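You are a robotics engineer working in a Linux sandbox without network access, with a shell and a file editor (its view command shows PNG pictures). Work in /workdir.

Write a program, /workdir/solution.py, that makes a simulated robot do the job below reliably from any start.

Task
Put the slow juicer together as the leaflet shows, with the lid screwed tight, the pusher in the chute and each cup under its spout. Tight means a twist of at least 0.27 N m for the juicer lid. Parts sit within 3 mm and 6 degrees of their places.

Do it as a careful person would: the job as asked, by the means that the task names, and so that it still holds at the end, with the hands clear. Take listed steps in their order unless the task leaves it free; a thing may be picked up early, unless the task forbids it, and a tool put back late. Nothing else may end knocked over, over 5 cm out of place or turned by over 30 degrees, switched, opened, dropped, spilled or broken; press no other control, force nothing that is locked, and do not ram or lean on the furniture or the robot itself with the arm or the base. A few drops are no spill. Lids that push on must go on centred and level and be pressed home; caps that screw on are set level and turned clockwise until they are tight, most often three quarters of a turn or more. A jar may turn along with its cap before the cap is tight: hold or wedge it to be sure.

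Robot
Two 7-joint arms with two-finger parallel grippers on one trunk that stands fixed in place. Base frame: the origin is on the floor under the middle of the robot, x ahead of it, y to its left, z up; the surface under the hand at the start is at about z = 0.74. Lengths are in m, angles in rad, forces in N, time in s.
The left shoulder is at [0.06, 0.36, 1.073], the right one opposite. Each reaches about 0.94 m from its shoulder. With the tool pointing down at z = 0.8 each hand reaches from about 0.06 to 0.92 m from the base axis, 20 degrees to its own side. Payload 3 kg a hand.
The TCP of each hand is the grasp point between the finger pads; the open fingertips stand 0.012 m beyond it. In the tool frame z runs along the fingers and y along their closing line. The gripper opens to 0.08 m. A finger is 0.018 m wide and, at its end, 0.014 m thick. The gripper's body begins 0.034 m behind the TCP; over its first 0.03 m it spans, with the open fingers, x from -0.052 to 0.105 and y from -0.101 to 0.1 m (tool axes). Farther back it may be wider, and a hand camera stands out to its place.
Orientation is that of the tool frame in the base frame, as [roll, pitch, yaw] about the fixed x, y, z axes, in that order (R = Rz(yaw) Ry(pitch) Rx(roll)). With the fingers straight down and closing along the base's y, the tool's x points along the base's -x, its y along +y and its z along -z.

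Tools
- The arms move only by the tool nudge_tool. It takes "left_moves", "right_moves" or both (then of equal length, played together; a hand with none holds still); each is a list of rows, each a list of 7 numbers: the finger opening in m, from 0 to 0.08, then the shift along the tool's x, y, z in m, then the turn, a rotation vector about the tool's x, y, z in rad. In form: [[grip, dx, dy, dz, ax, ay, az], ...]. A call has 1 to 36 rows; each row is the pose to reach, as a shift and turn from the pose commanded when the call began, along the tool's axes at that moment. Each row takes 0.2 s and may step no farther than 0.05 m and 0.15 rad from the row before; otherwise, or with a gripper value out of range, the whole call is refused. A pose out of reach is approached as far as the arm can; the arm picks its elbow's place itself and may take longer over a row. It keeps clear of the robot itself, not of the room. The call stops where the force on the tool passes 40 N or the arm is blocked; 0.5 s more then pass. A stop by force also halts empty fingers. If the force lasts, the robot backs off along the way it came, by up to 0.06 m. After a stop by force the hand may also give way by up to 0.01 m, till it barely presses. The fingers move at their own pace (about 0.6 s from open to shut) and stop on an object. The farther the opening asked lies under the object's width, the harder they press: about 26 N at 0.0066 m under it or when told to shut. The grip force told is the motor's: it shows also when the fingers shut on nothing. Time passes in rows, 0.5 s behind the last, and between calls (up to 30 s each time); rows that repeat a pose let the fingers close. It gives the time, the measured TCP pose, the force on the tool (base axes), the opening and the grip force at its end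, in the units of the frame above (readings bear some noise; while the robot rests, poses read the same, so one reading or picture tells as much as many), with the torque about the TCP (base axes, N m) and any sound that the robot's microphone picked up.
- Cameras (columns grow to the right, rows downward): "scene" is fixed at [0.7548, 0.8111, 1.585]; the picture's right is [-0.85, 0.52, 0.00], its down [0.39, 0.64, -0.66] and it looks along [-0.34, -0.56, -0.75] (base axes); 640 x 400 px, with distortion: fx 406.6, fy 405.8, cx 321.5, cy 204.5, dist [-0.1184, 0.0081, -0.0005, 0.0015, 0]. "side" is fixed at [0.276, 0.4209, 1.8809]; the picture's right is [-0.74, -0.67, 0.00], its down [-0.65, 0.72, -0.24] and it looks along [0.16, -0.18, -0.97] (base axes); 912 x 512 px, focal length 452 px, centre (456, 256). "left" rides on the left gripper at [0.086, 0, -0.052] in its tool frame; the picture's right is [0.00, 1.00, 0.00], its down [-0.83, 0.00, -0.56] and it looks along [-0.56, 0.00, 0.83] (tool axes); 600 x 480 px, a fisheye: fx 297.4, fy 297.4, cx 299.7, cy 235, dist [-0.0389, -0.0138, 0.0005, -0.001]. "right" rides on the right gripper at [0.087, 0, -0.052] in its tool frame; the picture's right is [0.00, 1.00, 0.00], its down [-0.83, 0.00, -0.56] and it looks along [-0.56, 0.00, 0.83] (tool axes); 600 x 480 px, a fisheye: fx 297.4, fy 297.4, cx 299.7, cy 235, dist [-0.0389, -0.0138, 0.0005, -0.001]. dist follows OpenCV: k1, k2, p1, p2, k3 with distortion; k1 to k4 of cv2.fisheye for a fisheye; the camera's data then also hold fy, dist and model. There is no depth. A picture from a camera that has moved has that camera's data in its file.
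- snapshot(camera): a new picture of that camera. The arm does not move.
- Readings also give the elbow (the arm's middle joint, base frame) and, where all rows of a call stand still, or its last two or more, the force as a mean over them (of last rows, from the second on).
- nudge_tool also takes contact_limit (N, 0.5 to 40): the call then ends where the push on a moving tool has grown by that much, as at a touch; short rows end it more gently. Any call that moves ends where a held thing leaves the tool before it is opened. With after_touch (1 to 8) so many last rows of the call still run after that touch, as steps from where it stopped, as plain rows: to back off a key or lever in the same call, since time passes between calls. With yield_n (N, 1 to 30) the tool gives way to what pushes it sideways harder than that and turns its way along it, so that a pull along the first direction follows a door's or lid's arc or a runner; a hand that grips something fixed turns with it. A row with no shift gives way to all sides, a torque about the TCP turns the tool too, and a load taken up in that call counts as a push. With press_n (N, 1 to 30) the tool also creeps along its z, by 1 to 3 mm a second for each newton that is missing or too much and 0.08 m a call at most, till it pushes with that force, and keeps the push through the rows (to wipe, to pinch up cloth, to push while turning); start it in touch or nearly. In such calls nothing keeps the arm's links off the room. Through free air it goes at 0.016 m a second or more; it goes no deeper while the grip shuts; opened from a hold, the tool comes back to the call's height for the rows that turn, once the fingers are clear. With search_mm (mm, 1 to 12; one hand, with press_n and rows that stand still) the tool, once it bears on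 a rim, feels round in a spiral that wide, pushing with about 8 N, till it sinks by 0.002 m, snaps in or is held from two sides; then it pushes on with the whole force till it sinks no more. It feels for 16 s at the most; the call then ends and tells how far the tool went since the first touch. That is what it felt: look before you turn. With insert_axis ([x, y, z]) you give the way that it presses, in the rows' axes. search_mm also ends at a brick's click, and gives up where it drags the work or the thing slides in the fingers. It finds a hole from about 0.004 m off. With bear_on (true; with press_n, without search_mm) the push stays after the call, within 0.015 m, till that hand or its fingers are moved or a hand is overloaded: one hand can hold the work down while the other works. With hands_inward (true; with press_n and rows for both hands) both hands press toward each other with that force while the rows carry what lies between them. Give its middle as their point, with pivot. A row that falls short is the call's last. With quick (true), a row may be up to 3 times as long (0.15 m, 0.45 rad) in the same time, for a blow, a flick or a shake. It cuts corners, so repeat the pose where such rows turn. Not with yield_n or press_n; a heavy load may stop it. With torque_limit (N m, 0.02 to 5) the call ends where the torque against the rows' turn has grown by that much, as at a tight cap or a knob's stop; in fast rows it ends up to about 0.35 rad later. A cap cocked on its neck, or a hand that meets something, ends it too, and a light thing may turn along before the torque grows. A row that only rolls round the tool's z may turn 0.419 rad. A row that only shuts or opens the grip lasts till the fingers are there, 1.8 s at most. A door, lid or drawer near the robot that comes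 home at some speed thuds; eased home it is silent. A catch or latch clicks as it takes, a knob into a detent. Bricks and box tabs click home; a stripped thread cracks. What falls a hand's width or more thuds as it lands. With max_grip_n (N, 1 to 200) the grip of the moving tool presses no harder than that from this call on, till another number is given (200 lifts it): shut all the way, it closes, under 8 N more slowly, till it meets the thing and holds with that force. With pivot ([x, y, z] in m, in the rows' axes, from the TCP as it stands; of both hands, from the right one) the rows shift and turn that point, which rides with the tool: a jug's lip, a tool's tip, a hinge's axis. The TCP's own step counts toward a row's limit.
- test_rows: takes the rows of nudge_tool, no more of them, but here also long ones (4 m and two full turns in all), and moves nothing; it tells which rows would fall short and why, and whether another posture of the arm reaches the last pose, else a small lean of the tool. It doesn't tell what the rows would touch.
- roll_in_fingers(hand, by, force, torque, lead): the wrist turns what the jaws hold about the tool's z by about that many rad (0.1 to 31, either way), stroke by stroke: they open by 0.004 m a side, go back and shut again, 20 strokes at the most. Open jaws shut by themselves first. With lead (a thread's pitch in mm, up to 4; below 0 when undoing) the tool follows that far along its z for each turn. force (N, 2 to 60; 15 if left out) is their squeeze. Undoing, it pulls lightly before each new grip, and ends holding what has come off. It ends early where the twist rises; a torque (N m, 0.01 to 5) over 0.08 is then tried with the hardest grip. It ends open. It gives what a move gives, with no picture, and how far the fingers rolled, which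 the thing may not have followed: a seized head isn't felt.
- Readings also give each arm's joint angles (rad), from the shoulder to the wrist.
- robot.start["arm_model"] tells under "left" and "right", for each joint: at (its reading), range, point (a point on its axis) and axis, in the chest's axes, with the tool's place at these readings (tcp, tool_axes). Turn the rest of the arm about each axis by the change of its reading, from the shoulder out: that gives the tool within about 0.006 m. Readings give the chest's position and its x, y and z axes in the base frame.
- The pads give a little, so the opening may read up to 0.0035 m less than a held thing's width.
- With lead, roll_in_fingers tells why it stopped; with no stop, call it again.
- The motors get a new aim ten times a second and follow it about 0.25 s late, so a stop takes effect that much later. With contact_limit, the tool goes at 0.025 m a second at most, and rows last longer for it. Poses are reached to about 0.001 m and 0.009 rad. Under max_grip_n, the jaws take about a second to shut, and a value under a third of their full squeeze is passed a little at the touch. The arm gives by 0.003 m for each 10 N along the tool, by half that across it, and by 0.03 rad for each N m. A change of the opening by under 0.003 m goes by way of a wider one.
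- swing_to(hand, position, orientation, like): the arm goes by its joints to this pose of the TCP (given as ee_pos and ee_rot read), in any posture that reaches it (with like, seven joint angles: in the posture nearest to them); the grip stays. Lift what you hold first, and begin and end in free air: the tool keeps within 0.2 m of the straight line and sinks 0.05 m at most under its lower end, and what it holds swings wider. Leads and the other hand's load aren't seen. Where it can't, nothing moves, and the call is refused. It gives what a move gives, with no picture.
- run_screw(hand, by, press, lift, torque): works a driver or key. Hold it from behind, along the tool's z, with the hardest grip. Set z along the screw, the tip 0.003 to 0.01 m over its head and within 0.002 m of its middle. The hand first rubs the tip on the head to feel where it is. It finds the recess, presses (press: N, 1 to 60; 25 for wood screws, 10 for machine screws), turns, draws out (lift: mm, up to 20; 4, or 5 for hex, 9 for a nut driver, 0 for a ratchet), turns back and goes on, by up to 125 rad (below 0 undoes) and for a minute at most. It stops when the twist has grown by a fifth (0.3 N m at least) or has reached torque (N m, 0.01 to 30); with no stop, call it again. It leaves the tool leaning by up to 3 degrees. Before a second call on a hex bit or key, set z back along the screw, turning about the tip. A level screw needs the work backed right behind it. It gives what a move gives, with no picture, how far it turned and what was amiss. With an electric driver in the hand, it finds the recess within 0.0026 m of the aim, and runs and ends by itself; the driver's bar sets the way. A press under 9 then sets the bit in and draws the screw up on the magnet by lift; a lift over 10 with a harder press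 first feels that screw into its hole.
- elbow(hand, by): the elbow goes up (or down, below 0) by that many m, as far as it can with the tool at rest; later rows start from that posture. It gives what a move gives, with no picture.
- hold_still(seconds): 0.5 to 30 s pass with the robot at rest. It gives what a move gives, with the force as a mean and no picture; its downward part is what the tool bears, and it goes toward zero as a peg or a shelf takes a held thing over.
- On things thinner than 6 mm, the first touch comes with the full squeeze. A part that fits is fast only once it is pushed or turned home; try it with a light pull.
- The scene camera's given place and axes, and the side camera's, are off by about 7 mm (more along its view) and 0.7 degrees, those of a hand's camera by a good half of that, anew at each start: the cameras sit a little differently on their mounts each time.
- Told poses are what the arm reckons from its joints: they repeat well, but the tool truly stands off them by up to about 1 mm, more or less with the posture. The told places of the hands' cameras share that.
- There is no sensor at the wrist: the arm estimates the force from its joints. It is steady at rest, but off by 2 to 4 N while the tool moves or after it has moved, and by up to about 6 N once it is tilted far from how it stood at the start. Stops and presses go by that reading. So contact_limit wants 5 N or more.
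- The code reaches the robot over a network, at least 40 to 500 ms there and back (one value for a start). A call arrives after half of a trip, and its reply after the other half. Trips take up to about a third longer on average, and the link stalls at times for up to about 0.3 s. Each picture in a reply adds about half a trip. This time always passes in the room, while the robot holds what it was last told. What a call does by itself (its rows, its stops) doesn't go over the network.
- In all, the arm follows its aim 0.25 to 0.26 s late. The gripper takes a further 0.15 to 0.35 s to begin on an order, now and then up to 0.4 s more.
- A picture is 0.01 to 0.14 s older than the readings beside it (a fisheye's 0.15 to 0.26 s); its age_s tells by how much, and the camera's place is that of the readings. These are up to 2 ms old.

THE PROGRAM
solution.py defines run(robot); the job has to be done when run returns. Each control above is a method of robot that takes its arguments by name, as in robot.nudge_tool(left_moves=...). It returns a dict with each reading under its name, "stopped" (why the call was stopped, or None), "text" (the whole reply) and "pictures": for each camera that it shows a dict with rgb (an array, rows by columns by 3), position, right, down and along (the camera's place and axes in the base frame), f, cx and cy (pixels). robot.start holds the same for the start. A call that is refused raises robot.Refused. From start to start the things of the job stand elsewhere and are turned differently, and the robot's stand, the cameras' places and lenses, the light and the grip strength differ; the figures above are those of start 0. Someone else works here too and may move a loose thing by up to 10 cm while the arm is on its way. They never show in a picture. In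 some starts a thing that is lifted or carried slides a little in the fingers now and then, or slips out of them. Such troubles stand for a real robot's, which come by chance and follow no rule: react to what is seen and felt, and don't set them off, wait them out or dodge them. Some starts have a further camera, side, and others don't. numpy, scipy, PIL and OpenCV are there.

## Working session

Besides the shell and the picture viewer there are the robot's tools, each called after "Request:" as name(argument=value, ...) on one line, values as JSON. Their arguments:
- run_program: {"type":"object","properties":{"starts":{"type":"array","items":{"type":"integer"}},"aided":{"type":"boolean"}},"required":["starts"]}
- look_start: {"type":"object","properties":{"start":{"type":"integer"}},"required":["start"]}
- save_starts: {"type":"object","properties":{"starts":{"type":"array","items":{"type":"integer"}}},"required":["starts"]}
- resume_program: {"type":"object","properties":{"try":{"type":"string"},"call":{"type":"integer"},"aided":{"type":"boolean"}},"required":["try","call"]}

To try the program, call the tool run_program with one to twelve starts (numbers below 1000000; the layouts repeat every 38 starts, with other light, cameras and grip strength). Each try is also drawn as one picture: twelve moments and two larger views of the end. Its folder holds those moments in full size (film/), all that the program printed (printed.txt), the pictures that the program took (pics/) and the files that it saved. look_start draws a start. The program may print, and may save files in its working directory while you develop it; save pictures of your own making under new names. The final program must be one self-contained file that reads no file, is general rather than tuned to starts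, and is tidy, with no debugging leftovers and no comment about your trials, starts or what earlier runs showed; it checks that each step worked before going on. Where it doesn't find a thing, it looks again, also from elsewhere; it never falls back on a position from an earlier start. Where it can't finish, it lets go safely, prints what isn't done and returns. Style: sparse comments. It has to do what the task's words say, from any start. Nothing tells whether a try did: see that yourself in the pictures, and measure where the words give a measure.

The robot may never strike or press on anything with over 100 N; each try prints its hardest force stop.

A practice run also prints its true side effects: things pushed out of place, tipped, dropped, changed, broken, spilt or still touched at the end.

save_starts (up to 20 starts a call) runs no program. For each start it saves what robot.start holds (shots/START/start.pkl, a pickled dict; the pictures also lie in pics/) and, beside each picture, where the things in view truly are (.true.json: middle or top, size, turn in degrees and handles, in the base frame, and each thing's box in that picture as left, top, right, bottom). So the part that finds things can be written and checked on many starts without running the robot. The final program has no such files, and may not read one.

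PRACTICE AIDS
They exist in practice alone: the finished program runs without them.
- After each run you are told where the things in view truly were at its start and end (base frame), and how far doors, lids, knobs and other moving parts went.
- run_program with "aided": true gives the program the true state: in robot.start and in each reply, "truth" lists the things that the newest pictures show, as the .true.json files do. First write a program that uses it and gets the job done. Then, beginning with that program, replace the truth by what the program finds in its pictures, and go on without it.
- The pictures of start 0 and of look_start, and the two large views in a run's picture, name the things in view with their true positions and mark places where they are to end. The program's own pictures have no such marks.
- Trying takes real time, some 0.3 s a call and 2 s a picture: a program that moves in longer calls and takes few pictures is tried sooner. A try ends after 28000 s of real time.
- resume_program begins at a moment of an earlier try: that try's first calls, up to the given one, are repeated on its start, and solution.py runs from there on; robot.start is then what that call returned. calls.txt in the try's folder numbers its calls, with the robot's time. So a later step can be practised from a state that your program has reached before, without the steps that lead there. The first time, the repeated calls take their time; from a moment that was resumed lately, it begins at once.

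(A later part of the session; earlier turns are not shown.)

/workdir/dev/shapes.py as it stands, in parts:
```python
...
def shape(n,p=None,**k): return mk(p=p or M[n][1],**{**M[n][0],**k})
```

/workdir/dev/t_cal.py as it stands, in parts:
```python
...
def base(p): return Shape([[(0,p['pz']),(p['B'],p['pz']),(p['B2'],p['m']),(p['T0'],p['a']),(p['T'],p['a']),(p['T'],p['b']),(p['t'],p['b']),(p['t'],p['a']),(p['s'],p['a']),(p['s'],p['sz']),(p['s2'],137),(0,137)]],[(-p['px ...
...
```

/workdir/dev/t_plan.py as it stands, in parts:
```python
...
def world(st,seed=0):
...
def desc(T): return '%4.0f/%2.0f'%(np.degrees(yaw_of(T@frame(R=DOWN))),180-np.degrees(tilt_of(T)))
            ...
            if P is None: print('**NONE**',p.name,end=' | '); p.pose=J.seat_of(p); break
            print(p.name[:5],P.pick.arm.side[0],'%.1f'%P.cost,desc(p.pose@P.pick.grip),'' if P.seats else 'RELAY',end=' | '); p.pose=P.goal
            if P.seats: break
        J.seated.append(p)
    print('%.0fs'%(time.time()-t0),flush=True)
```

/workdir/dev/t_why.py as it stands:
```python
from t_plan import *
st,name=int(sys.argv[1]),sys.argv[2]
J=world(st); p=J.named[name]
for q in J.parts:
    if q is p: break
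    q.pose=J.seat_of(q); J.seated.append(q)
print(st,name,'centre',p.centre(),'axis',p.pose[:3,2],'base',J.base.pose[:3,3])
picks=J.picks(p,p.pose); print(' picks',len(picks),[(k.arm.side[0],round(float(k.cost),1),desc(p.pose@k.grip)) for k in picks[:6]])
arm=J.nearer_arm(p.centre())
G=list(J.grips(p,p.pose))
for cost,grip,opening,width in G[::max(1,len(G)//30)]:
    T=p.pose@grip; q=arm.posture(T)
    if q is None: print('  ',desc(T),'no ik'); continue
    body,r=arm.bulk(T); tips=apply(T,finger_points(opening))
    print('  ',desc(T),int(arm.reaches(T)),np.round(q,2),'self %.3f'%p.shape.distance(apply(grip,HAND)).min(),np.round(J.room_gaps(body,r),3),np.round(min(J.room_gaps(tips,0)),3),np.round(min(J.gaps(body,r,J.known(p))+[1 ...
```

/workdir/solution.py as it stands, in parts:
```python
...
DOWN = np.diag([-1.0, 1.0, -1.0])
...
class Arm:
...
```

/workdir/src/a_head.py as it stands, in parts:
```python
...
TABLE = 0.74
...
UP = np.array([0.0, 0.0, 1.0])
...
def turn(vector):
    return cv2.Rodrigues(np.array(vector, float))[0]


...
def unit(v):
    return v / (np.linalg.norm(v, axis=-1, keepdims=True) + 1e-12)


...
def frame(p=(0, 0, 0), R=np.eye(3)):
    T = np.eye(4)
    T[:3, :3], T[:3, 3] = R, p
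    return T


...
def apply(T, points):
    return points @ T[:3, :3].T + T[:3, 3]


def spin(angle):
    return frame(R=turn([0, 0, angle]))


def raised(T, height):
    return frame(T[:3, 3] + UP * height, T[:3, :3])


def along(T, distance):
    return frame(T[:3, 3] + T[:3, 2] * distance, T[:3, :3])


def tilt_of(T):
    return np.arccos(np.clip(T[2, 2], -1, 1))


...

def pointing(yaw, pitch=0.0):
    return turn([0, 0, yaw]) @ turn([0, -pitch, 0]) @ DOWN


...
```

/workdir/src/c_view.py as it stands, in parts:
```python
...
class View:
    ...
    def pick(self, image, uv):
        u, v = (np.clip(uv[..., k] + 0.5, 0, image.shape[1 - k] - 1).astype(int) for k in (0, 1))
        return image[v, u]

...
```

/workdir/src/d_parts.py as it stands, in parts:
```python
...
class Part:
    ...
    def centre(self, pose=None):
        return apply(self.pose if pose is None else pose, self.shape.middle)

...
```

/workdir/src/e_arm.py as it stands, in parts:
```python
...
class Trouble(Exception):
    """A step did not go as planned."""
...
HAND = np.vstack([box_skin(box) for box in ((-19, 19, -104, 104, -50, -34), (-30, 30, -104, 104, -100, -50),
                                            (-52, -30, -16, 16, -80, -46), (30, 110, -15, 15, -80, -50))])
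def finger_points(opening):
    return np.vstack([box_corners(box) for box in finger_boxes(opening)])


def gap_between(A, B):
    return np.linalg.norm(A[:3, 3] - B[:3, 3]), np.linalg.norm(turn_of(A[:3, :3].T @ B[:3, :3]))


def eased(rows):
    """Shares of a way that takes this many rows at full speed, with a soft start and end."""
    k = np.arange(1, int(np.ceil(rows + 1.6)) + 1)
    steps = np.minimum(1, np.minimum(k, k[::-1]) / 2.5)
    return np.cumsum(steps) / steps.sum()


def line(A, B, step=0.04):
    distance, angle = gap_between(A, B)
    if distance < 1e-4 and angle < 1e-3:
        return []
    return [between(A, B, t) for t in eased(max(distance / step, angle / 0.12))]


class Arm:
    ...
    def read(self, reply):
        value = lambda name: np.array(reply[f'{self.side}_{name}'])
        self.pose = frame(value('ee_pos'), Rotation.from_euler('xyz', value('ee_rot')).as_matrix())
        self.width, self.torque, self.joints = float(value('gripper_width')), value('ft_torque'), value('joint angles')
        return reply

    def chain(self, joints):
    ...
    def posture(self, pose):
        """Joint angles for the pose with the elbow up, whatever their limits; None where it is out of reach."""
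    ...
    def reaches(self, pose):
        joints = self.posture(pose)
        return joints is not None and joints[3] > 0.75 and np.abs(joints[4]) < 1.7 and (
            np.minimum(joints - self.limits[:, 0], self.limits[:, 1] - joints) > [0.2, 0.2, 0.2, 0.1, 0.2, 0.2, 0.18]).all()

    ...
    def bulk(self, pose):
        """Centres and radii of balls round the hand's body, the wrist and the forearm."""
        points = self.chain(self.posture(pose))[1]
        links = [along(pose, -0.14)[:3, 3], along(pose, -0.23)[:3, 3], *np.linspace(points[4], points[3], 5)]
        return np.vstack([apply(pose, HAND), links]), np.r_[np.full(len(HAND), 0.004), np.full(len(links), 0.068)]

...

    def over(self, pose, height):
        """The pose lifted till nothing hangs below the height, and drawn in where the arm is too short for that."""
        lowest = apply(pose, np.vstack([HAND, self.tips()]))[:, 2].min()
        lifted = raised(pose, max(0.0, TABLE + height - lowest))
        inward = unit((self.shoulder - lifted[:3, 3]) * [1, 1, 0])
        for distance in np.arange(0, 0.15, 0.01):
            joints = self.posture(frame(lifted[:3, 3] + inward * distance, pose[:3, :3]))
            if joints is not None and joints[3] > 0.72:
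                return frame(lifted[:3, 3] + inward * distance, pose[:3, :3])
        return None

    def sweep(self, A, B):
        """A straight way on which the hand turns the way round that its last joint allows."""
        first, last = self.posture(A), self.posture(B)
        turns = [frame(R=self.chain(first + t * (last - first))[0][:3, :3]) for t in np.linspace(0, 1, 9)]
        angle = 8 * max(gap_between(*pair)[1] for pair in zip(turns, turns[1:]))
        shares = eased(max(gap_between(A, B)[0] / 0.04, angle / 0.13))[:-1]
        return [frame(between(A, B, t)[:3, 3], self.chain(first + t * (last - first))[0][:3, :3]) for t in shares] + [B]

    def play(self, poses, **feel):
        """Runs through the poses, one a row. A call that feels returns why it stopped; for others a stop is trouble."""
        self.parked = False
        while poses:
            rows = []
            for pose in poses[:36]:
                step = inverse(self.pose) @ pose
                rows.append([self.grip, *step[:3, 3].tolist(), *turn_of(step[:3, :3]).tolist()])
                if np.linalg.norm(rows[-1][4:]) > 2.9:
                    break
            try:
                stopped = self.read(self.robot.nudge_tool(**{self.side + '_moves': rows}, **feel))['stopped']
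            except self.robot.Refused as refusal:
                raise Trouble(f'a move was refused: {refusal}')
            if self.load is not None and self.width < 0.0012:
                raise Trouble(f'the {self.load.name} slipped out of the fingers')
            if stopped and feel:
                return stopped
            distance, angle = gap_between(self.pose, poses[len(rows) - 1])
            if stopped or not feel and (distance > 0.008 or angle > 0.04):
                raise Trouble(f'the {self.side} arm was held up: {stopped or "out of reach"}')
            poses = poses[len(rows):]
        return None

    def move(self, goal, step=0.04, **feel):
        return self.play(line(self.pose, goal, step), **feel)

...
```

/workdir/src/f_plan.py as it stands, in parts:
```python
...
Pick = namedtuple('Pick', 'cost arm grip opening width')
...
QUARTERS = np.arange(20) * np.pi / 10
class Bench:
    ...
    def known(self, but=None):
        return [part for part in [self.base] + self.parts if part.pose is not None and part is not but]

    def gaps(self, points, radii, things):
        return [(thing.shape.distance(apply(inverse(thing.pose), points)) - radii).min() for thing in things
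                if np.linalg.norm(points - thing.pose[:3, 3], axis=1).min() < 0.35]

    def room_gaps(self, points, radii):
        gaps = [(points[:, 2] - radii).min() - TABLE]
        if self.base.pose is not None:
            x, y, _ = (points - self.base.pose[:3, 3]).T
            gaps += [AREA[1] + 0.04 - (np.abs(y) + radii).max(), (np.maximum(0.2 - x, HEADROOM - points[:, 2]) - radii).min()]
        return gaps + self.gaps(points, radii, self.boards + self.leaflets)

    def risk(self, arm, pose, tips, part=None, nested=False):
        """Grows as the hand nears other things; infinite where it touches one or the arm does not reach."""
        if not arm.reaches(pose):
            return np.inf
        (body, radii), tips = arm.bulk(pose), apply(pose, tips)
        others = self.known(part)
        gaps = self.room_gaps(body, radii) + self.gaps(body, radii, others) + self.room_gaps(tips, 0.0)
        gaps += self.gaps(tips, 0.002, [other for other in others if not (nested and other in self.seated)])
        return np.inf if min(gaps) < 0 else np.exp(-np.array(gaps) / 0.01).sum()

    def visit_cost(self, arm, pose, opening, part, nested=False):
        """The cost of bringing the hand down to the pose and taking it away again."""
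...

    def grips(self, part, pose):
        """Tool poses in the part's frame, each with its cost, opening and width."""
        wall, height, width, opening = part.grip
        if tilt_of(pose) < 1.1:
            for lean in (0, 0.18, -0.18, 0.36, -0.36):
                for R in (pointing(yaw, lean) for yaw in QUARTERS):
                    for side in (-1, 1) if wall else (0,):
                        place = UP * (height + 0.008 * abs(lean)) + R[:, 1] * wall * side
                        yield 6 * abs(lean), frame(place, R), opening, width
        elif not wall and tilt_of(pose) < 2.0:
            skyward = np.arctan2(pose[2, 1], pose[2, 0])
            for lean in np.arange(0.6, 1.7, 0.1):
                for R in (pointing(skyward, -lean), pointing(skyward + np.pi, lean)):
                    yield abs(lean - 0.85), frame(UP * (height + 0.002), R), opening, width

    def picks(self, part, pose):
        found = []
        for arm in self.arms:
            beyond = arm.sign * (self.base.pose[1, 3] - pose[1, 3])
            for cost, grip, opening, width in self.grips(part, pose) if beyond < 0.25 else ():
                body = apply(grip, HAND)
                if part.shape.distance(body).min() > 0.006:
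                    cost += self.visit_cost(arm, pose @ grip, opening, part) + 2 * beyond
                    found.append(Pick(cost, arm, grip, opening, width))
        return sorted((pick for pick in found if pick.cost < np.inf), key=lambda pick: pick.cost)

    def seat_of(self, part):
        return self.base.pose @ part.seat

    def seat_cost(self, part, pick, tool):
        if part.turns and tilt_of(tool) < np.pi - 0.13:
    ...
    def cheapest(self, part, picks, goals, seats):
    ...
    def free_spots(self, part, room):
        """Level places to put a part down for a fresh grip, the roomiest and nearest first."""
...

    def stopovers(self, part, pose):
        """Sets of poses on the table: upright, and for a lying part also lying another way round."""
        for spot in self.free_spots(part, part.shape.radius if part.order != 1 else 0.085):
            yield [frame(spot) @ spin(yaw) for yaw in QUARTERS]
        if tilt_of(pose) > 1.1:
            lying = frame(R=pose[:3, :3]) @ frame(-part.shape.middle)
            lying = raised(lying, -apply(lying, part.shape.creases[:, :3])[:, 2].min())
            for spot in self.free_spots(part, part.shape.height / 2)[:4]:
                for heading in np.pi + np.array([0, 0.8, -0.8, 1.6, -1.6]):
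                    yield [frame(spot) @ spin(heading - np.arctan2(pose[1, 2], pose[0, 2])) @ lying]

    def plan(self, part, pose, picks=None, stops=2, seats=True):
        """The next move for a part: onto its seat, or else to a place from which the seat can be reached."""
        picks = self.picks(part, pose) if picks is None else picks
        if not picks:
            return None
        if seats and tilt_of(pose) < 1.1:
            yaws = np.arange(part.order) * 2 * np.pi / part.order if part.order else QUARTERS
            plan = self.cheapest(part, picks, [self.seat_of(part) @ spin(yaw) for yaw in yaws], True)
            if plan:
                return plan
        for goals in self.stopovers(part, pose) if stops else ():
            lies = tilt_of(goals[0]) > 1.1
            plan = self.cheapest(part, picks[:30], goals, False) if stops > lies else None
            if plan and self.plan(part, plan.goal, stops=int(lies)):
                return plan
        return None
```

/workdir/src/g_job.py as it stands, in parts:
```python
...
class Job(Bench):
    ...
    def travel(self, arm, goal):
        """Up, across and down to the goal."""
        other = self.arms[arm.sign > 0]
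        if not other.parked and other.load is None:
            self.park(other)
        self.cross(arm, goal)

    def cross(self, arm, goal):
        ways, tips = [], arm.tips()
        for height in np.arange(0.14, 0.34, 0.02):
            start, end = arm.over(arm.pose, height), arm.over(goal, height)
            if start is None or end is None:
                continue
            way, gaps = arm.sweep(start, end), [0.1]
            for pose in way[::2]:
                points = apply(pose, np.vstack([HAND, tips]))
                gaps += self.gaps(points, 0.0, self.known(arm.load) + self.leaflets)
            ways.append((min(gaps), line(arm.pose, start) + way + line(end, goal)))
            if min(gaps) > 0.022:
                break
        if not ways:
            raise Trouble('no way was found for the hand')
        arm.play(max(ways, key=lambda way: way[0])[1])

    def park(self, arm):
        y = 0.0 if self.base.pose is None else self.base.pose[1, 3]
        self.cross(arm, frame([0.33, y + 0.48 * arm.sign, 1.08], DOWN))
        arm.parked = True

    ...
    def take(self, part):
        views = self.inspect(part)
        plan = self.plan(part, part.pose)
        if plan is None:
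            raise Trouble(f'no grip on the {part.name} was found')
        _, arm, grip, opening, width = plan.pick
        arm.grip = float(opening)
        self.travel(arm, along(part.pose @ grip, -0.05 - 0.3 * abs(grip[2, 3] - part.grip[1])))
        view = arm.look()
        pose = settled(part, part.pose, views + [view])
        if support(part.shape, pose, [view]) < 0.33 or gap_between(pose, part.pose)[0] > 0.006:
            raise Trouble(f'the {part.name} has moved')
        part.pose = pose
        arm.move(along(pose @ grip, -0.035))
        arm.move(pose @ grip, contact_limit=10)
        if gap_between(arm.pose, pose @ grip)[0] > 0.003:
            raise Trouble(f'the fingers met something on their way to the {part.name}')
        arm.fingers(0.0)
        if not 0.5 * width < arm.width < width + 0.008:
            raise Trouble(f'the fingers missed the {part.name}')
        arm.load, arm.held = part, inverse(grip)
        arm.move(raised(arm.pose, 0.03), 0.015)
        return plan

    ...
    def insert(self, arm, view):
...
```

View /workdir/runs/008_start6/film.png

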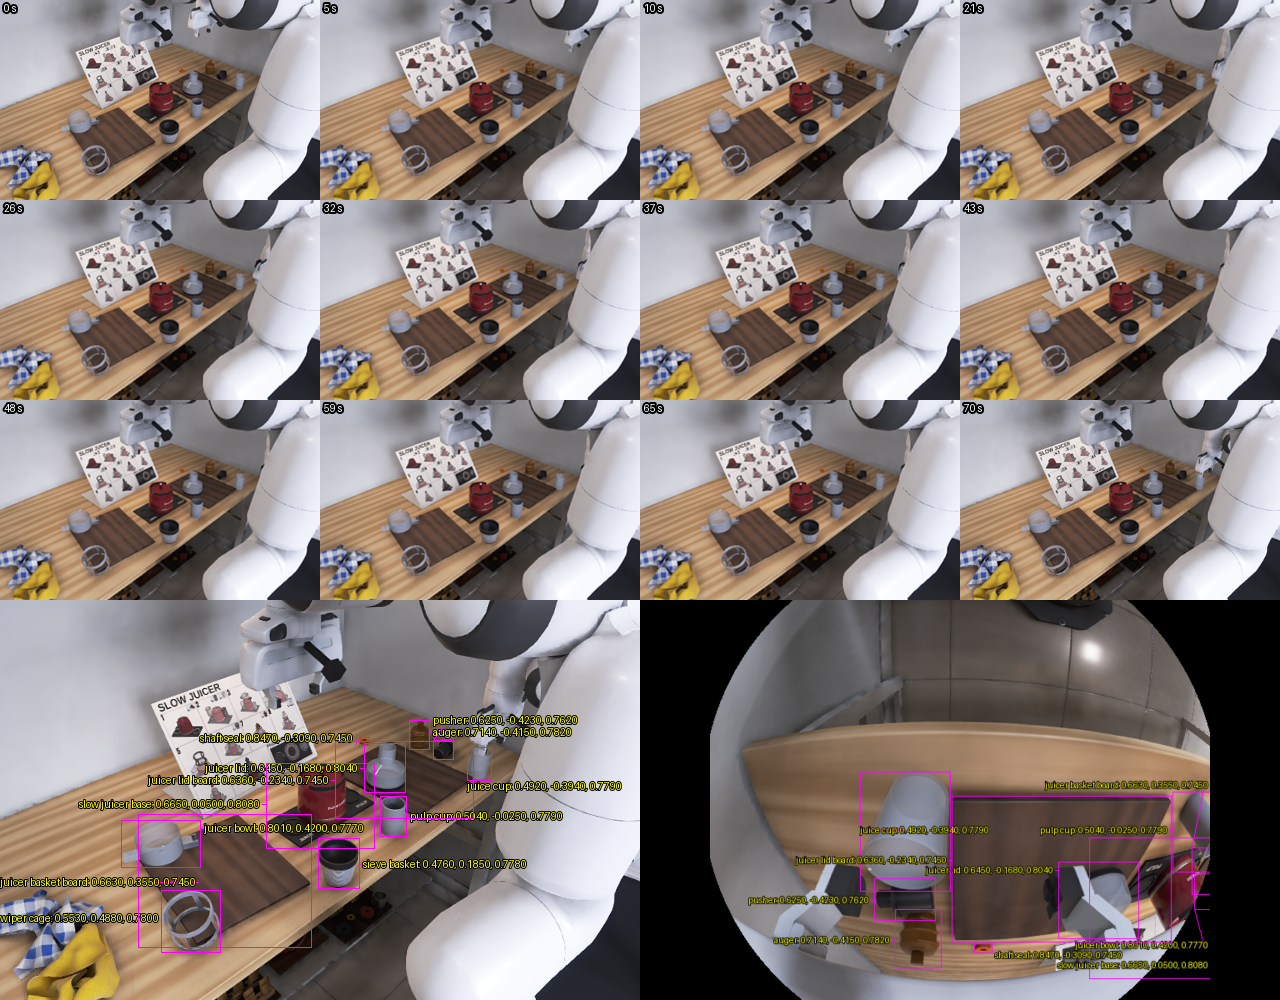

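```bash
cd /workdir && python3 - <<'E'
p='src/e_arm.py'; s=open(p).read()
s=s.replace("[0.2, 0.2, 0.2, 0.1, 0.2, 0.2, 0.18]).all()","[0.2, 0.2, 0.2, 0.155, 0.2, 0.2, 0.18]).all()")
old=s[s.index("    def over(self"):s.index("    def play(self")]
new='''    def over(self, pose, height):
        """The pose lifted till nothing hangs below the height, and shifted where the elbow would stretch or fold too far."""
        lowest = apply(pose, np.vstack([HAND, self.tips()]))[:, 2].min()
        lifted = raised(pose, max(0.0, TABLE + height - lowest))
        inward = unit((self.shoulder - lifted[:3, 3]) * [1, 1, 0])
        for distance in sorted(np.arange(-0.08, 0.15, 0.01), key=abs):
            joints = self.posture(frame(lifted[:3, 3] + inward * distance, pose[:3, :3]))
            if joints is not None and 0.72 < joints[3] < 2.93:
                return frame(lifted[:3, 3] + inward * distance, pose[:3, :3])
        return None

    def sweep(self, A, B):
        """A way at even height along which the joints turn steadily."""
        first, last = self.posture(A), self.posture(B)

        def at(t):
            pose = self.chain(first + t * (last - first))[0]
            return raised(pose, A[2, 3] + t * (B[2, 3] - A[2, 3]) - pose[2, 3])

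        poses = [at(t) for t in np.linspace(0, 1, 9)]
        distance, angle = 8 * np.max([gap_between(*pair) for pair in zip(poses, poses[1:])], 0)
        return [at(t) for t in eased(max(distance / 0.04, angle / 0.13))[:-1]] + [B]

    def raise_elbow(self):
        joints = self.posture(self.pose)
        if joints is not None and abs(self.joints[2] - joints[2]) > 0.45:
            self.read(self.robot.elbow(hand=self.side, by=0.2))

'''
s=s.replace(old,new); open(p,'w').write(s)

p='src/f_plan.py'; s=open(p).read()
old=s[s.index("    def grips(self"):s.index("    def seat_of(")]
new='''    def grips(self, part, pose):
        """Tool poses in the part's frame, each with its cost; the fingers reach equally deep at every lean."""
        wall, height, _, _ = part.grip
        tilt, angles = tilt_of(pose), []
        if tilt < 1.1:
            angles += [(6 * abs(lean), yaw, lean) for lean in np.arange(-4, 5) * 0.18 for yaw in QUARTERS]
        if not wall and 0.3 < tilt < 2.0:
            for lean in np.arange(max(0.3, tilt - 0.8), min(tilt + 0.8, 1.7), 0.1):
                cost = abs(lean - 0.85) + 4 * (tilt < 1.1)
                angles += [(cost, skyward(pose), -lean), (cost, skyward(pose) + np.pi, lean)]
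        for cost, yaw, lean in sorted(angles):
            R, corner = pointing(yaw, lean), 0.012 * (np.cos(lean) - 1) + 0.009 * abs(np.sin(lean))
            for side in (-1, 1) if wall else (0,):
                yield cost, frame(UP * (height + corner) + R[:, 1] * wall * side, R)

    def picks(self, part, pose):
        found, bound = [], np.inf
        _, _, width, opening = part.grip
        for cost, grip in self.grips(part, pose):
            if cost > bound:
                break
            for arm in self.arms:
                beyond = arm.sign * (self.base.pose[1, 3] - pose[1, 3])
                if beyond < 0.25 and part.shape.distance(apply(grip, HAND)).min() > 0.006:
                    total = cost + self.visit_cost(arm, pose @ grip, opening, part) + 2 * max(beyond, -0.1)
                    found.append(Pick(total, arm, grip, opening, width))
                    bound = min(bound, total + 2)
        return sorted((pick for pick in found if pick.cost < np.inf), key=lambda pick: pick.cost)

'''
s=s.replace(old,new)
old=s[s.index("    def stopovers(self"):]
new='''    def stopovers(self, part, pose):
        """Sets of poses on the table: upright; for the seal also slanting, as it falls flat; for a lying part also lying."""
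        def slanted(spot, tilt, heading):
            pose_there = frame(spot) @ spin(heading) @ frame(R=turn([0, tilt, 0])) @ spin(np.pi - skyward(pose))
            pose_there = pose_there @ frame(-part.shape.middle)
            return raised(pose_there, spot[2] - apply(pose_there, part.shape.creases[:, :3])[:, 2].min())

        spots = self.free_spots(part, part.shape.radius if part.order != 1 else 0.085)
        for tilt in (0, 0.45, 0.85) if part.name == 'seal' else (0,):
            for spot in spots:
                yield [slanted(spot, tilt, heading) for heading in QUARTERS]
        if tilt_of(pose) > 1.1:
            for spot in self.free_spots(part, part.shape.height / 2)[:4]:
                for heading in np.pi + np.array([0, 0.8, -0.8, 1.6, -1.6]):
                    yield [slanted(spot, tilt_of(pose), heading)]

    def plan(self, part, pose, picks=None, stops=2, seats=True):
        """The next move for a part: onto its seat, or else to a place from which the seat can be reached."""
        picks = self.picks(part, pose) if picks is None else picks
        if not picks:
            return None
        if seats and tilt_of(pose) < 1.1:
            yaws = np.arange(part.order) * 2 * np.pi / part.order if part.order else QUARTERS
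            plan = self.cheapest(part, picks, [self.seat_of(part) @ spin(yaw) for yaw in yaws], True)
            if plan:
                return plan
        for goals in self.stopovers(part, pose) if stops else ():
            lies = tilt_of(goals[0]) > 1.1
            plan = self.cheapest(part, picks[:30], goals, False) if stops > lies else None
            if plan and (0.1 < tilt_of(plan.goal) < 1.1 or self.plan(part, plan.goal, stops=int(lies))):
                return plan
        return None
'''
s=s.replace(old,new); open(p,'w').write(s)

p='src/a_head.py'; s=open(p).read()
s=s.replace('''def pointing(''','''def skyward(T):
    """The direction round the frame's own z in which its side faces up."""
    return np.arctan2(T[2, 1], T[2, 0])


def pointing(''')
open(p,'w').write(s)

p='src/g_job.py'; s=open(p).read()
old=s[s.index("    def cross(self"):s.index("    def park(self")]
new='''    def cross(self, arm, goal):
        ways, tips = [], arm.tips()
        for height in np.arange(0.14, 0.34, 0.02):
            start, end = arm.over(arm.pose, height), arm.over(goal, height)
            if start is None or end is None:
                continue
            way, gaps = arm.sweep(start, end), [0.1]
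            for pose in way[::2]:
                points = apply(pose, np.vstack([HAND, tips]))
                gaps += self.gaps(points, 0.0, self.known(arm.load) + self.leaflets)
            ways.append((min(gaps), line(arm.pose, start) + way, line(end, goal)))
            if min(gaps) > 0.022:
                break
        if not ways:
            raise Trouble('no way was found for the hand')
        _, across, down = max(ways, key=lambda way: way[0])
        arm.play(across + down)
        arm.raise_elbow()

'''
s=s.replace(old,new)
s=s.replace("along(part.pose @ grip, -0.05 - 0.3 * abs(grip[2, 3] - part.grip[1]))","along(part.pose @ grip, -0.05)")
open(p,'w').write(s)
p='dev/t_plan.py'; s=open(p).read()
s=s.replace("p.pose=P.goal\n","p.pose=P.goal\n            if 0.1<tilt_of(p.pose)<1.1: p.pose=frame([*p.centre()[:2],.74+.011*(p.centre()[2]>.762)])\n")
open(p,'w').write(s)
p='dev/t_why.py'; s=open(p).read()
s=s.replace("for cost,grip,opening,width in G","opening=p.grip[3]\nfor cost,grip in G")
open(p,'w').write(s)
E
export OMP_NUM_THREADS=1 OPENBLAS_NUM_THREADS=1 && (timeout 550 python3 dev/t_plan.py 1 2 3 4 5 6 8 9 > /tmp/p1.txt 2>&1 & timeout 550 python3 dev/t_plan.py 10 13 14 15 16 19 > /tmp/p2.txt 2>&1; wait); cat /tmp/p1.txt /tmp/p2.txt
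```

```text
1: juice l 0.7  -37/ 0  | pulp  r 0.5    8/ 0  | bowl l -0.0  -47/ 0  | seal r 2.8   30/ 0  | cage l -0.0  -82/11  | sieve l -0.1  -89/ 0  | auger r 1.3   63/ 0 RELAY | auger r 0.1   44/ 0  | lid r 0.1   45/ 0  | pushe r -0.1   32/ 0  | 11s
2: juice l 0.8 -127/ 0  | pulp  r 0.7   36/ 0  | bowl l 0.0   -1/ 0  | seal r 2.8  173/ 0  | cage l -0.1  -35/ 0  | sieve l -0.1  -76/ 0  | auger r 1.2   63/ 6 RELAY | auger r 0.1   37/ 0  | lid r 0.1   57/ 0  | pushe r -0.1   33/ 0  | 11s
3: juice l 0.9 -112/ 0  | pulp  r 2.6   -4/ 7  | bowl l 0.0  -75/ 0  | seal r 4.1   76/ 0  | cage l 0.0    2/11  | sieve l 0.0   -1/15  | auger r 1.3   63/ 0 RELAY | auger r 0.1   36/ 0  | lid r 0.1   57/ 0  | pushe r -0.0   49/ 0  | 12s
4: juice r 0.9   14/ 0  | pulp  r 0.5   23/ 0  | bowl l 0.1   22/ 0  | seal r 3.4  106/ 0  | cage l 2.1   -5/23  | sieve l 0.0  -49/ 0  | auger r 2.3  -37/21 RELAY | auger r 0.1   36/ 0  | lid r 0.2   77/ 0  | pushe r 2.1    9/21  | 11s
5: juice r 1.7   24/10  | pulp  r 0.5  103/ 0  | bowl l 0.0  -45/ 0  | seal r 2.8   62/ 0  | cage l -0.1   -7/ 0  | sieve l -0.1  -65/ 0  | auger r -0.0   37/ 0  | lid r 0.1   69/ 7  | pushe r -0.1   72/ 0  | 9s
6: juice r 1.2   44/ 0  | pulp  r 1.0   63/ 0  | bowl l 0.0  -75/ 0  | seal r 3.2    7/ 0  | cage l 0.0  -31/12  | sieve l -0.1  -64/ 0  | auger r -0.0   30/ 0  | lid r 0.1   65/ 0  | pushe r 0.9   38/23 RELAY | pushe r 0.1   30/ 0  | 12s
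8: juice r 0.9   45/ 0  | pulp  r 0.7   81/ 0  | bowl l 0.0  -19/ 0  | seal r 3.8 -104/26  | cage l -0.1  -70/ 0  | sieve l 0.1 -101/ 0  | auger r 1.3  154/ 0  | lid r 0.1   46/ 0  | pushe r -0.1   81/ 0  | 11s
9: juice r 0.9   41/ 0  | pulp  r 0.8   70/ 0  | bowl l 0.1    9/ 0  | seal r 4.3  -37/ 0  | cage l 2.2   -1/21  | sieve l -0.1  -97/ 0  | auger r 1.2   63/17 RELAY | auger r 0.2   33/ 0  | lid r 0.1   67/ 0  | pushe r -0.1   76/ 0  | 13s
10: juice r 0.9   46/ 0  | pulp  l 1.6  -51/ 0  | bowl l 0.1   22/ 0  | **NONE** seal | cage l 2.2   14/21  | sieve r -0.0   44/ 0  | auger r -0.0   29/ 0  | lid r 0.1   57/ 0  | pushe r 2.1  -26/21  | 9s
13: juice l 1.2 -142/ 0  | pulp  r 0.7   26/ 0  | bowl l 0.0    2/ 0  | seal r 7.6   -4/27 RELAY | seal r 2.7   36/ 0  | cage l 1.1  -30/10  | sieve l -0.1  -80/ 0  | auger r -0.0   25/ 0  | lid r 0.1   56/ 0  | pushe r 2.1  -36/21  | 14s
14: juice r 0.9   67/ 0  | pulp  r 0.6   46/16  | bowl l 0.1 -125/ 0  | seal r 4.2   83/ 0  | cage l 0.0  -33/ 9  | sieve l -0.1  -54/ 0  | auger r 0.3   56/ 0  | lid r 0.1   47/ 0  | pushe r 0.3   42/ 0  | 10s
15: juice l 1.1 -151/ 0  | pulp  r 0.5   79/ 0  | bowl l -0.0  -20/ 0  | seal r 6.1   69/21 RELAY | seal r 2.8   54/ 0  | cage l -0.1  -51/ 0  | sieve l -0.1  -42/ 0  | auger r -0.0   77/ 0  | lid r 0.4   30/ 0  | pushe r -0.1   55/ 0  | 12s
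16: juice r 3.3   10/31  | pulp  r 0.6   68/ 0  | bowl l 0.0 -107/ 0  | seal r 5.7   67/17 RELAY | seal r 2.7   86/ 0  | cage l 2.2  -27/21  | sieve l 0.1  -28/ 0  | auger r 2.3  -21/21 RELAY | auger r 0.1   36/ 0  | lid r 0.1   76/ 0  | pushe r -0.1   51/ 0  | 16s
19: juice l 1.0  -94/ 0  | pulp  r 0.5   24/ 0  | bowl l 0.0  -35/ 0  | seal r 4.0   76/ 0  | cage l -0.1 -114/ 0  | sieve l 0.1 -156/ 0  | auger r -0.0   19/ 0  | lid r 0.2    7/ 7  | pushe r 3.3  -20/31  | 8s
```

```bash
cd /workdir && cat > /tmp/w.py <<'E'
import sys; sys.path.insert(0,'/workdir/dev')
from t_plan import *
J=world(10); p=J.named['seal']
for q in J.parts:
    if q is p: break
    q.pose=J.seat_of(q); J.seated.append(q)
arm=J.arms[1]; opening=p.grip[3]
print({q.name:np.round(q.centre(),3).tolist() for q in J.known()})
for cost,grip in J.grips(p,p.pose):
    T=p.pose@grip
    if abs(T[2,1])>0.01: continue
    q=arm.posture(T)
    if q is None or q[3]>2.95: continue
    body,r=arm.bulk(T); tips=apply(T,finger_points(opening))
    print('  ',desc(T),[int(arm.reaches(s)) for s in (T,along(T,-.05),raised(T,.04))],np.round(q,2),'self %.3f'%p.shape.distance(apply(grip,HAND)).min(),np.round(J.room_gaps(body,r),3),np.round(min(J.room_gaps(tips,0)),3),np.round(J.gaps(body,r,J.known(p)),3), J.visit_cost(arm,T,opening,p))
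E
python3 /tmp/w.py
```

```text
{'base': [0.465, 0.0, 0.808], 'juice cup': [0.465, 0.093, 0.787], 'pulp cup': [0.465, -0.093, 0.787], 'bowl': [0.465, 0.0, 0.871], 'seal': [0.28, -0.29, 0.751], 'cage': [0.338, 0.421, 0.782], 'sieve': [0.271, -0.076, 0.778], 'auger': [0.485, -0.462, 0.782], 'lid': [0.423, -0.253, 0.804], 'pusher': [0.347, -0.459, 0.774]}
      0/25 [0, 0, 0] [0.23 0.19 0.06 2.93 0.25 0.45 0.04] self 0.026 [0.037 0.302 0.326 0.026] 0.007 [0.043 0.076 0.076 0.042 0.065 0.092 0.013 0.043] inf
    180/25 [0, 0, 0] [ 0.23  0.19  0.06  2.93  0.25  0.45 -3.1 ] self 0.026 [0.017 0.302 0.326 0.006] 0.007 [ 0.043  0.076  0.076  0.042  0.065  0.092 -0.027  0.043] inf
      0/30 [1, 1, 0] [0.2  0.22 0.06 2.87 0.22 0.58 0.05] self 0.025 [0.03  0.302 0.318 0.019] 0.006 [0.042 0.074 0.074 0.042 0.066 0.088 0.    0.041] inf
    180/30 [1, 1, 0] [ 0.2   0.22  0.06  2.87  0.22  0.58 -3.09] self 0.025 [ 0.005  0.302  0.318 -0.006] 0.006 [ 0.042  0.074  0.074  0.042  0.066  0.088 -0.028  0.041] inf
      0/36 [1, 1, 1] [0.19 0.27 0.05 2.8  0.2  0.7  0.05] self 0.023 [0.023 0.302 0.298 0.012] 0.005 [ 0.04   0.073  0.073  0.042  0.062  0.083 -0.012  0.039] inf
    180/36 [1, 1, 1] [ 0.19  0.27  0.05  2.8   0.2   0.7  -3.09] self 0.023 [-0.008  0.302  0.298 -0.008] 0.005 [ 0.04   0.073  0.073  0.042  0.062  0.083 -0.022  0.039] inf
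      0/42 [1, 1, 1] [0.18 0.32 0.04 2.73 0.19 0.82 0.05] self 0.021 [0.015 0.302 0.278 0.004 0.132] 0.005 [ 0.039  0.071  0.071  0.042  0.06   0.077 -0.024  0.038] inf
    180/42 [1, 1, 1] [ 0.18  0.32  0.04  2.73  0.19  0.82 -3.09] self 0.021 [-0.02   0.302  0.278 -0.009  0.132] 0.005 [ 0.039  0.071  0.071  0.042  0.06   0.077 -0.024  0.038] inf
```

```bash
cd /workdir && cat > dev/e7.py <<'E'

def run(robot):
    log = open('log.txt', 'w')
    L, R = Arm(robot, 'left'), Arm(robot, 'right')
    def go(arm, T):
        try:
            arm.play(line(arm.pose, T))
        except Trouble as t:
            print(t, file=log)
        q = arm.posture(T)
        print(arm.side, np.round(T[:3, 3], 2), np.round(gap_between(arm.pose, T), 3), np.round(arm.joints, 2), None if q is None else np.round(q, 2), file=log)
    go(R, frame([0.33, -0.43, 1.08], DOWN))
    for x in (0.42, 0.34, 0.27):
        for y in (0.1, 0.0, -0.1, -0.2, -0.28, -0.1, 0.1):
            go(L, frame([x, y, 0.88], pointing(-1.0)))
    go(L, frame([0.33, 0.53, 1.08], DOWN))
    for x in (0.45, 0.43, 0.42, 0.41, 0.40, 0.39, 0.38, 0.37, 0.45):
        go(L, frame([x, 0.4, 0.9], DOWN))
    r = L.read(robot.elbow(hand='left', by=0.2))
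    print(r['text'][:300], np.round(L.joints, 2), file=log)
    go(L, frame([0.5, 0.4, 0.95], DOWN))
    r = L.read(robot.elbow(hand='left', by=-0.1))
    print(r['text'][:300], np.round(L.joints, 2), file=log)
    r = L.read(robot.elbow(hand='left', by=0.2))
    print(r['text'][:300], np.round(L.joints, 2), file=log)
    log.close()
E
cat src/[a-e]_*.py dev/e7.py > solution.py
```

```text
(no output)
```

Request:
run_program(starts=[6], aided=true)

```text
start 6: the program ran to its end; ended at 71 s after 36 calls; force stops 0; side effects: none; picture: runs/009_start6/film.png
truly, at the start (base frame, m): juice cup middle [0.492, -0.394, 0.779], turned -10.0 degrees; pulp cup middle [0.504, -0.025, 0.779], turned -63.0 degrees; juicer bowl middle [0.801, 0.42, 0.777], turned -111.0 degrees; shaft seal middle [0.847, -0.309, 0.745], turned 151.0 degrees; wiper cage middle [0.553, 0.488, 0.78], turned 41.0 degrees; sieve basket middle [0.476, 0.185, 0.778], turned 26.0 degrees; auger middle [0.714, -0.415, 0.782], turned -6.0 degrees; pusher middle [0.625, -0.423, 0.762], turned -166.0 degrees; juicer lid middle [0.645, -0.168, 0.804], turned -151.0 degrees; juicer lid board middle [0.636, -0.234, 0.745], turned -90.0 degrees; slow juicer base middle [0.665, 0.05, 0.808], turned -90.0 degrees; juicer basket board middle [0.663, 0.355, 0.745], turned -96.0 degrees
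truly, at the end (base frame, m): juice cup middle [0.492, -0.394, 0.779], turned -10.0 degrees; pulp cup middle [0.504, -0.025, 0.779], turned -63.0 degrees; juicer bowl middle [0.801, 0.42, 0.777], turned -111.0 degrees; shaft seal middle [0.847, -0.309, 0.745], turned 151.0 degrees; wiper cage middle [0.553, 0.488, 0.78], turned 41.0 degrees; sieve basket middle [0.476, 0.185, 0.778], turned 26.0 degrees; auger middle [0.714, -0.415, 0.782], turned -6.0 degrees; pusher middle [0.625, -0.423, 0.762], turned -166.0 degrees; juicer lid middle [0.645, -0.168, 0.804], turned -151.0 degrees; juicer basket board middle [0.663, 0.355, 0.745], turned -96.0 degrees; cocktail napkin middle [0.605, 0.698, 0.755], its own corners [[0.582, 0.72, 0.744], [0.571, 0.82, 0.741], [0.594, 0.636, 0.773], [0.687, 0.652, 0.74]], 32% lying open; slow juicer base middle [0.665, 0.05, 0.808], turned -90.0 degrees; checked tea towel middle [0.767, 0.7, 0.759], its own corners [[0.854, 0.666, 0.75], [0.78, 0.741, 0.741], [0.674, 0.782, 0.741], [0.784, 0.635, 0.782]], 20% lying open
```

```bash
cd /workdir && cut -c1-250 runs/009_start6/log.txt
```

```text
right [ 0.33 -0.43  1.08] [0.001 0.003] [-0.06 -0.93 -0.17  2.81 -0.14  1.25 -0.12] [-0.25 -0.91 -0.    2.81  0.    1.24 -0.25]
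left [0.42 0.1  0.88] [0.001 0.007] [ 0.35  0.05  0.27  2.59 -0.04  0.5  -0.35] [ 0.63  0.05  0.    2.59 -0.    0.5  -0.37]
left [0.42 0.   0.88] [0.001 0.009] [ 0.46  0.22  0.32  2.36 -0.11  0.58 -0.14] [ 0.79  0.2   0.    2.37 -0.    0.57 -0.21]
left [ 0.42 -0.1   0.88] [0.    0.006] [ 0.59  0.4   0.32  2.09 -0.2   0.68  0.05] [ 0.91  0.38  0.    2.09 -0.    0.67 -0.09]
left [ 0.42 -0.2   0.88] [0.001 0.004] [ 0.72  0.61  0.32  1.74 -0.24  0.83  0.14] [ 1.    0.58  0.    1.75 -0.    0.81 -0.  ]
left [ 0.42 -0.28  0.88] [0.001 0.006] [ 0.83  0.82  0.3   1.38 -0.26  0.99  0.19] [ 1.06  0.79 -0.    1.38 -0.    0.97  0.06]
left [ 0.42 -0.1   0.88] [0.001 0.007] [ 0.59  0.4   0.32  2.09 -0.2   0.68  0.05] [ 0.91  0.38  0.    2.09 -0.    0.67 -0.09]
left [0.42 0.1  0.88] [0.001 0.003] [ 0.33  0.05  0.29  2.59 -0.04  0.5  -0.35] [ 0.63  0.05  0.    2.59 -0.    0.5  -0.37]
left [0.34 0.1  0.88] [0.001 0.004] [ 0.41 -0.1   0.36  2.79  0.07  0.45 -0.3 ] [ 0.75 -0.1   0.    2.78 -0.    0.46 -0.25]
left [0.34 0.   0.88] [0.001 0.006] [ 0.47  0.09  0.43  2.54 -0.07  0.52 -0.04] [ 0.91  0.08  0.    2.55 -0.    0.51 -0.09]
left [ 0.34 -0.1   0.88] [0.001 0.003] [ 0.59  0.3   0.42  2.26 -0.21  0.62  0.18] [ 1.02  0.27  0.    2.26 -0.    0.61  0.02]
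left [ 0.34 -0.2   0.88] [0.001 0.002] [ 0.73  0.52  0.4   1.92 -0.28  0.76  0.29] [ 1.11  0.48  0.    1.92 -0.    0.74  0.11]
left [ 0.34 -0.28  0.88] [0.001 0.008] [ 0.85  0.72  0.38  1.57 -0.31  0.91  0.33] [ 1.16  0.68 -0.    1.58 -0.    0.88  0.16]
left [ 0.34 -0.1   0.88] [0.002 0.005] [ 0.59  0.3   0.43  2.27 -0.21  0.61  0.18] [ 1.02  0.27  0.    2.26 -0.    0.61  0.02]
left [0.34 0.1  0.88] [0.001 0.004] [ 0.39 -0.1   0.38  2.78  0.1   0.46 -0.32] [ 0.75 -0.1   0.    2.78 -0.    0.46 -0.25]
left [0.27 0.1  0.88] [0.001 0.007] [ 0.51 -0.25  0.44  2.93  0.23  0.45 -0.26] [ 0.89 -0.23  0.    2.93 -0.    0.44 -0.11]
left [0.27 0.   0.88] [0.001 0.002] [ 0.48 -0.02  0.56  2.67  0.02  0.48  0.03] [ 1.04 -0.01  0.    2.67 -0.    0.48  0.04]
left [ 0.27 -0.1   0.88] [0.001 0.002] [ 0.58  0.23  0.55  2.37 -0.22  0.58  0.3 ] [ 1.14  0.2   0.    2.38 -0.    0.56  0.14]
left [ 0.27 -0.2   0.88] [0.001 0.002] [ 0.73  0.47  0.5   2.03 -0.33  0.73  0.43] [ 1.21  0.41  0.    2.04 -0.    0.69  0.21]
left [ 0.27 -0.28  0.88] [0.001 0.005] [ 0.85  0.66  0.46  1.7  -0.36  0.87  0.47] [ 1.25  0.6   0.    1.71 -0.    0.83  0.25]
left [ 0.27 -0.1   0.88] [0.002 0.006] [ 0.58  0.23  0.54  2.38 -0.22  0.57  0.3 ] [ 1.14  0.2   0.    2.38 -0.    0.56  0.14]
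left [0.27 0.1  0.88] [0.001 0.002] [ 0.5  -0.25  0.46  2.92  0.25  0.46 -0.28] [ 0.89 -0.23  0.    2.93 -0.    0.44 -0.11]
left [0.33 0.53 1.08] [0.002 0.008] [-1.25 -0.91  0.6   2.69  0.48  1.3  -1.  ] [-0.56 -0.75  0.    2.72 -0.    1.17 -0.56]
left [0.45 0.4  0.9 ] [0.002 0.008] [-1.38 -0.5   1.39  2.69  0.79  0.72 -0.66] [-0.1  -0.13  0.    2.75 -0.    0.53 -0.1 ]
left [0.43 0.4  0.9 ] [0.    0.008] [-1.27 -0.52  1.3   2.75  0.83  0.72 -0.69] [-0.11 -0.19  0.    2.81 -0.    0.52 -0.11]
left [0.42 0.4  0.9 ] [0.    0.006] [-1.23 -0.55  1.27  2.78  0.83  0.74 -0.7 ] [-0.11 -0.22  0.    2.84 -0.    0.52 -0.11]
left [0.41 0.4  0.9 ] [0.001 0.007] [-1.18 -0.57  1.24  2.81  0.86  0.74 -0.7 ] [-0.11 -0.25  0.    2.87 -0.    0.52 -0.11]
left [0.4 0.4 0.9] [0.001 0.006] [-1.15 -0.6   1.21  2.84  0.87  0.76 -0.73] [-0.12 -0.28  0.    2.9  -0.    0.52 -0.12]
left [0.39 0.4  0.9 ] [0.001 0.009] [-1.1  -0.62  1.17  2.87  0.9   0.77 -0.74] [-0.12 -0.31  0.    2.93 -0.    0.52 -0.12]
left [0.38 0.4  0.9 ] [0.001 0.007] [-1.07 -0.65  1.16  2.9   0.9   0.77 -0.75] [-0.12 -0.35  0.    2.96  0.    0.52 -0.12]
left [0.37 0.4  0.9 ] [0.001 0.008] [-1.04 -0.67  1.12  2.92  0.91  0.79 -0.75] [-0.13 -0.38  0.    2.99  0.    0.53 -0.13]
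left [0.45 0.4  0.9 ] [0.002 0.004] [-1.35 -0.5   1.37  2.7   0.79  0.72 -0.67] [-0.1  -0.13  0.    2.75 -0.    0.53 -0.1 ]
clock: 64.9
left_ee_pos: [0.4498, 0.3997, 0.9004]
left_ee_rot: [-3.141, 0.002, 3.138]
left_ft_force: [0.1, 0.6, -1.4]
left_ft_torque: [-0.05, 0.03, -0.03]
left_gripper_width: 0.08
left_finger_force: 0.1
left_joint angles: [-0.867, -0.192, 0.815, 2.744, 0.272, 0.545, -0.3]
left_elbow: [0.1029, 0.3181 [-0.87 -0.19  0.82  2.74  0.27  0.55 -0.3 ]
left [0.5  0.4  0.95] [0.001 0.005] [-0.88 -0.18  0.81  2.56  0.2   0.71 -0.24] [-0.09 -0.12  0.    2.56 -0.    0.7  -0.09]
clock: 68.9
left_ee_pos: [0.4996, 0.3995, 0.9501]
left_ee_rot: [-3.139, 0.002, 3.137]
left_ft_force: [1.5, 1.6, -1.1]
left_ft_torque: [-0.27, 0.34, 0.03]
left_gripper_width: 0.08
left_finger_force: 0.0
left_joint angles: [-1.529, -0.831, 1.419, 2.487, 0.976, 1.084, -0.787]
left_elbow: [0.1319, 0.131 [-1.53 -0.83  1.42  2.49  0.98  1.08 -0.79]
clock: 70.8
left_ee_pos: [0.5, 0.4, 0.95]
left_ee_rot: [-3.141, 0.002, 3.138]
left_ft_force: [-0.3, 0.7, -2.6]
left_ft_torque: [-0.11, 0.04, 0.09]
left_gripper_width: 0.08
left_finger_force: 0.2
left_joint angles: [-1.138, -0.25, 1.068, 2.555, 0.332, 0.735, -0.337]
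left_elbow: [0.1091, 0.2941, 1.389 [-1.14 -0.25  1.07  2.56  0.33  0.74 -0.34]
```

```bash
cd /workdir && python3 - <<'E'
p='src/e_arm.py'; s=open(p).read()
old=s[s.index("    def raise_elbow(self"):s.index("    def play(self")]
new='''    def straighten(self, pose):
        """The elbow wanders sideways from move to move; this brings it back up while the hand stays at the pose."""
        joints = self.posture(pose)
        if np.abs(self.joints - joints).max() > 0.35:
            try:
                self.read(self.robot.swing_to(hand=self.side, position=pose[:3, 3].tolist(), like=joints.tolist(),
                                              orientation=Rotation.from_matrix(pose[:3, :3]).as_euler('xyz').tolist()))
            except self.robot.Refused:
                self.read(self.robot.elbow(hand=self.side, by=0.1))

'''
s=s.replace(old,new); open(p,'w').write(s)

p='src/g_job.py'; s=open(p).read()
s=s.replace('''            ways.append((min(gaps), line(arm.pose, start) + way, line(end, goal)))''','''            ways.append((min(gaps), line(arm.pose, start) + way))''')
s=s.replace('''        _, across, down = max(ways, key=lambda way: way[0])
        arm.play(across + down)
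        arm.raise_elbow()
''','''        way = max(ways, key=lambda way: way[0])[1]
        arm.play(way)
        arm.straighten(way[-1])
        arm.move(goal)
''')
s=s.replace('''        y = 0.0 if self.base.pose is None else self.base.pose[1, 3]
        self.cross(arm, frame([0.33, y + 0.48 * arm.sign, 1.08], DOWN))
''','''        self.cross(arm, self.rest_pose(arm))
''')
s=s.replace("other = self.arms[arm.sign > 0]","other = self.other(arm)")
s=s.replace('''        if plan is None:
            raise Trouble(f'no grip on the {part.name} was found')
        _, arm,''','''        if plan is None:
            self.make_room(part)
            raise Trouble(f'the {part.name} was hemmed in')
        _, arm,''')
open(p,'w').write(s)

p='src/f_plan.py'; s=open(p).read()
s=s.replace('''    def gaps(self''','''    def other(self, arm):
        return self.arms[arm.sign > 0]

    def rest_pose(self, arm):
        y = 0.0 if self.base.pose is None else self.base.pose[1, 3]
        return frame([0.35, y + 0.48 * arm.sign, 1.12], DOWN)

    def gaps(self''',1)
s=s.replace('''        gaps += self.gaps(tips, 0.002,''','''        gaps.append((np.linalg.norm(body - along(self.rest_pose(self.other(arm)), -0.12)[:3, 3], axis=1) - radii).min() - 0.15)
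        gaps += self.gaps(tips, 0.002,''')
s=s.replace("if beyond < 0.25 and","if beyond < 0.4 and").replace("+ 2 * max(beyond, -0.1)","+ 2 * max(beyond, -0.1) + 15 * max(beyond - 0.2, 0)")
open(p,'w').write(s)
E
export OMP_NUM_THREADS=1 OPENBLAS_NUM_THREADS=1 && (timeout 550 python3 dev/t_plan.py 3 5 > /tmp/p1.txt 2>&1 & timeout 550 python3 dev/t_plan.py 10 13  > /tmp/p2.txt 2>&1; wait); cat /tmp/p1.txt /tmp/p2.txt; cat runs/007_start12/calls.txt | head -20; ls runs/007_start12 runs/007_start12/pics | head -40
```

```text
3: juice l 0.9 -112/ 0  | pulp  r 2.6   -4/ 7  | bowl l 0.0  -75/ 0  | seal r 4.1   76/ 0  | cage l 0.0    2/11  | sieve l 0.0   -1/15  | auger r 1.3   63/ 0 RELAY | auger r 0.1   36/ 0  | lid r 0.1   57/ 0  | pushe r -0.0   49/ 0  | 13s
5: juice r 1.7   24/10  | pulp  r 0.5  103/ 0  | bowl l 0.0  -45/ 0  | seal r 2.8   62/ 0  | cage l -0.1   -7/ 0  | sieve l -0.1  -65/ 0  | auger r -0.0   37/ 0  | lid r 0.1   69/ 7  | pushe r -0.1   72/ 0  | 11s
10: juice r 0.9   46/ 0  | pulp  l 1.7  -51/ 0  | bowl l 0.1   22/ 0  | seal l 5.6 -178/27  | cage l 2.2   14/21  | sieve r -0.0   44/ 0  | auger r -0.0   29/ 0  | lid r 0.1   57/ 0  | pushe r 2.1  -26/21  | 11s
13: juice l 1.3 -142/ 0  | pulp  r 0.7   26/ 0  | bowl l 0.0    2/ 0  | seal l 6.1 -179/47  | cage l 1.1  -30/10  | sieve l -0.1  -80/ 0  | auger r -0.0   25/ 0  | lid r 0.1   56/ 0  | pushe r 2.1  -36/21  | 12s
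1 1.0 s nudge_tool
2 2.5 s nudge_tool
3 3.3 s nudge_tool
4 5.0 s nudge_tool
5 8.0 s nudge_tool
6 9.3 s nudge_tool
7 11.5 s nudge_tool
8 13.7 s nudge_tool
9 14.9 s nudge_tool
10 16.2 s nudge_tool
11 16.3 s snapshot
12 18.2 s nudge_tool
13 19.2 s nudge_tool
14 19.3 s snapshot
15 27.1 s nudge_tool
16 27.2 s snapshot
17 28.8 s nudge_tool
18 30.4 s nudge_tool
19 30.4 s snapshot
20 32.8 s nudge_tool
runs/007_start12:
calls.txt
film
film.png
log.txt
pics
printed.txt
solution.py

runs/007_start12/pics:
170_right.json
170_right.png
173_right.json
173_right.png
184_right.json
184_right.png
187_right.json
187_right.png
189_right.json
189_right.png
197_right.json
197_right.png
205_right.json
205_right.png
213_right.json
213_right.png
225_right.json
225_right.png
233_right.json
233_right.png
241_right.json
241_right.png
246_right.json
246_right.png
247_right.json
247_right.png
250_right.json
250_right.png
```

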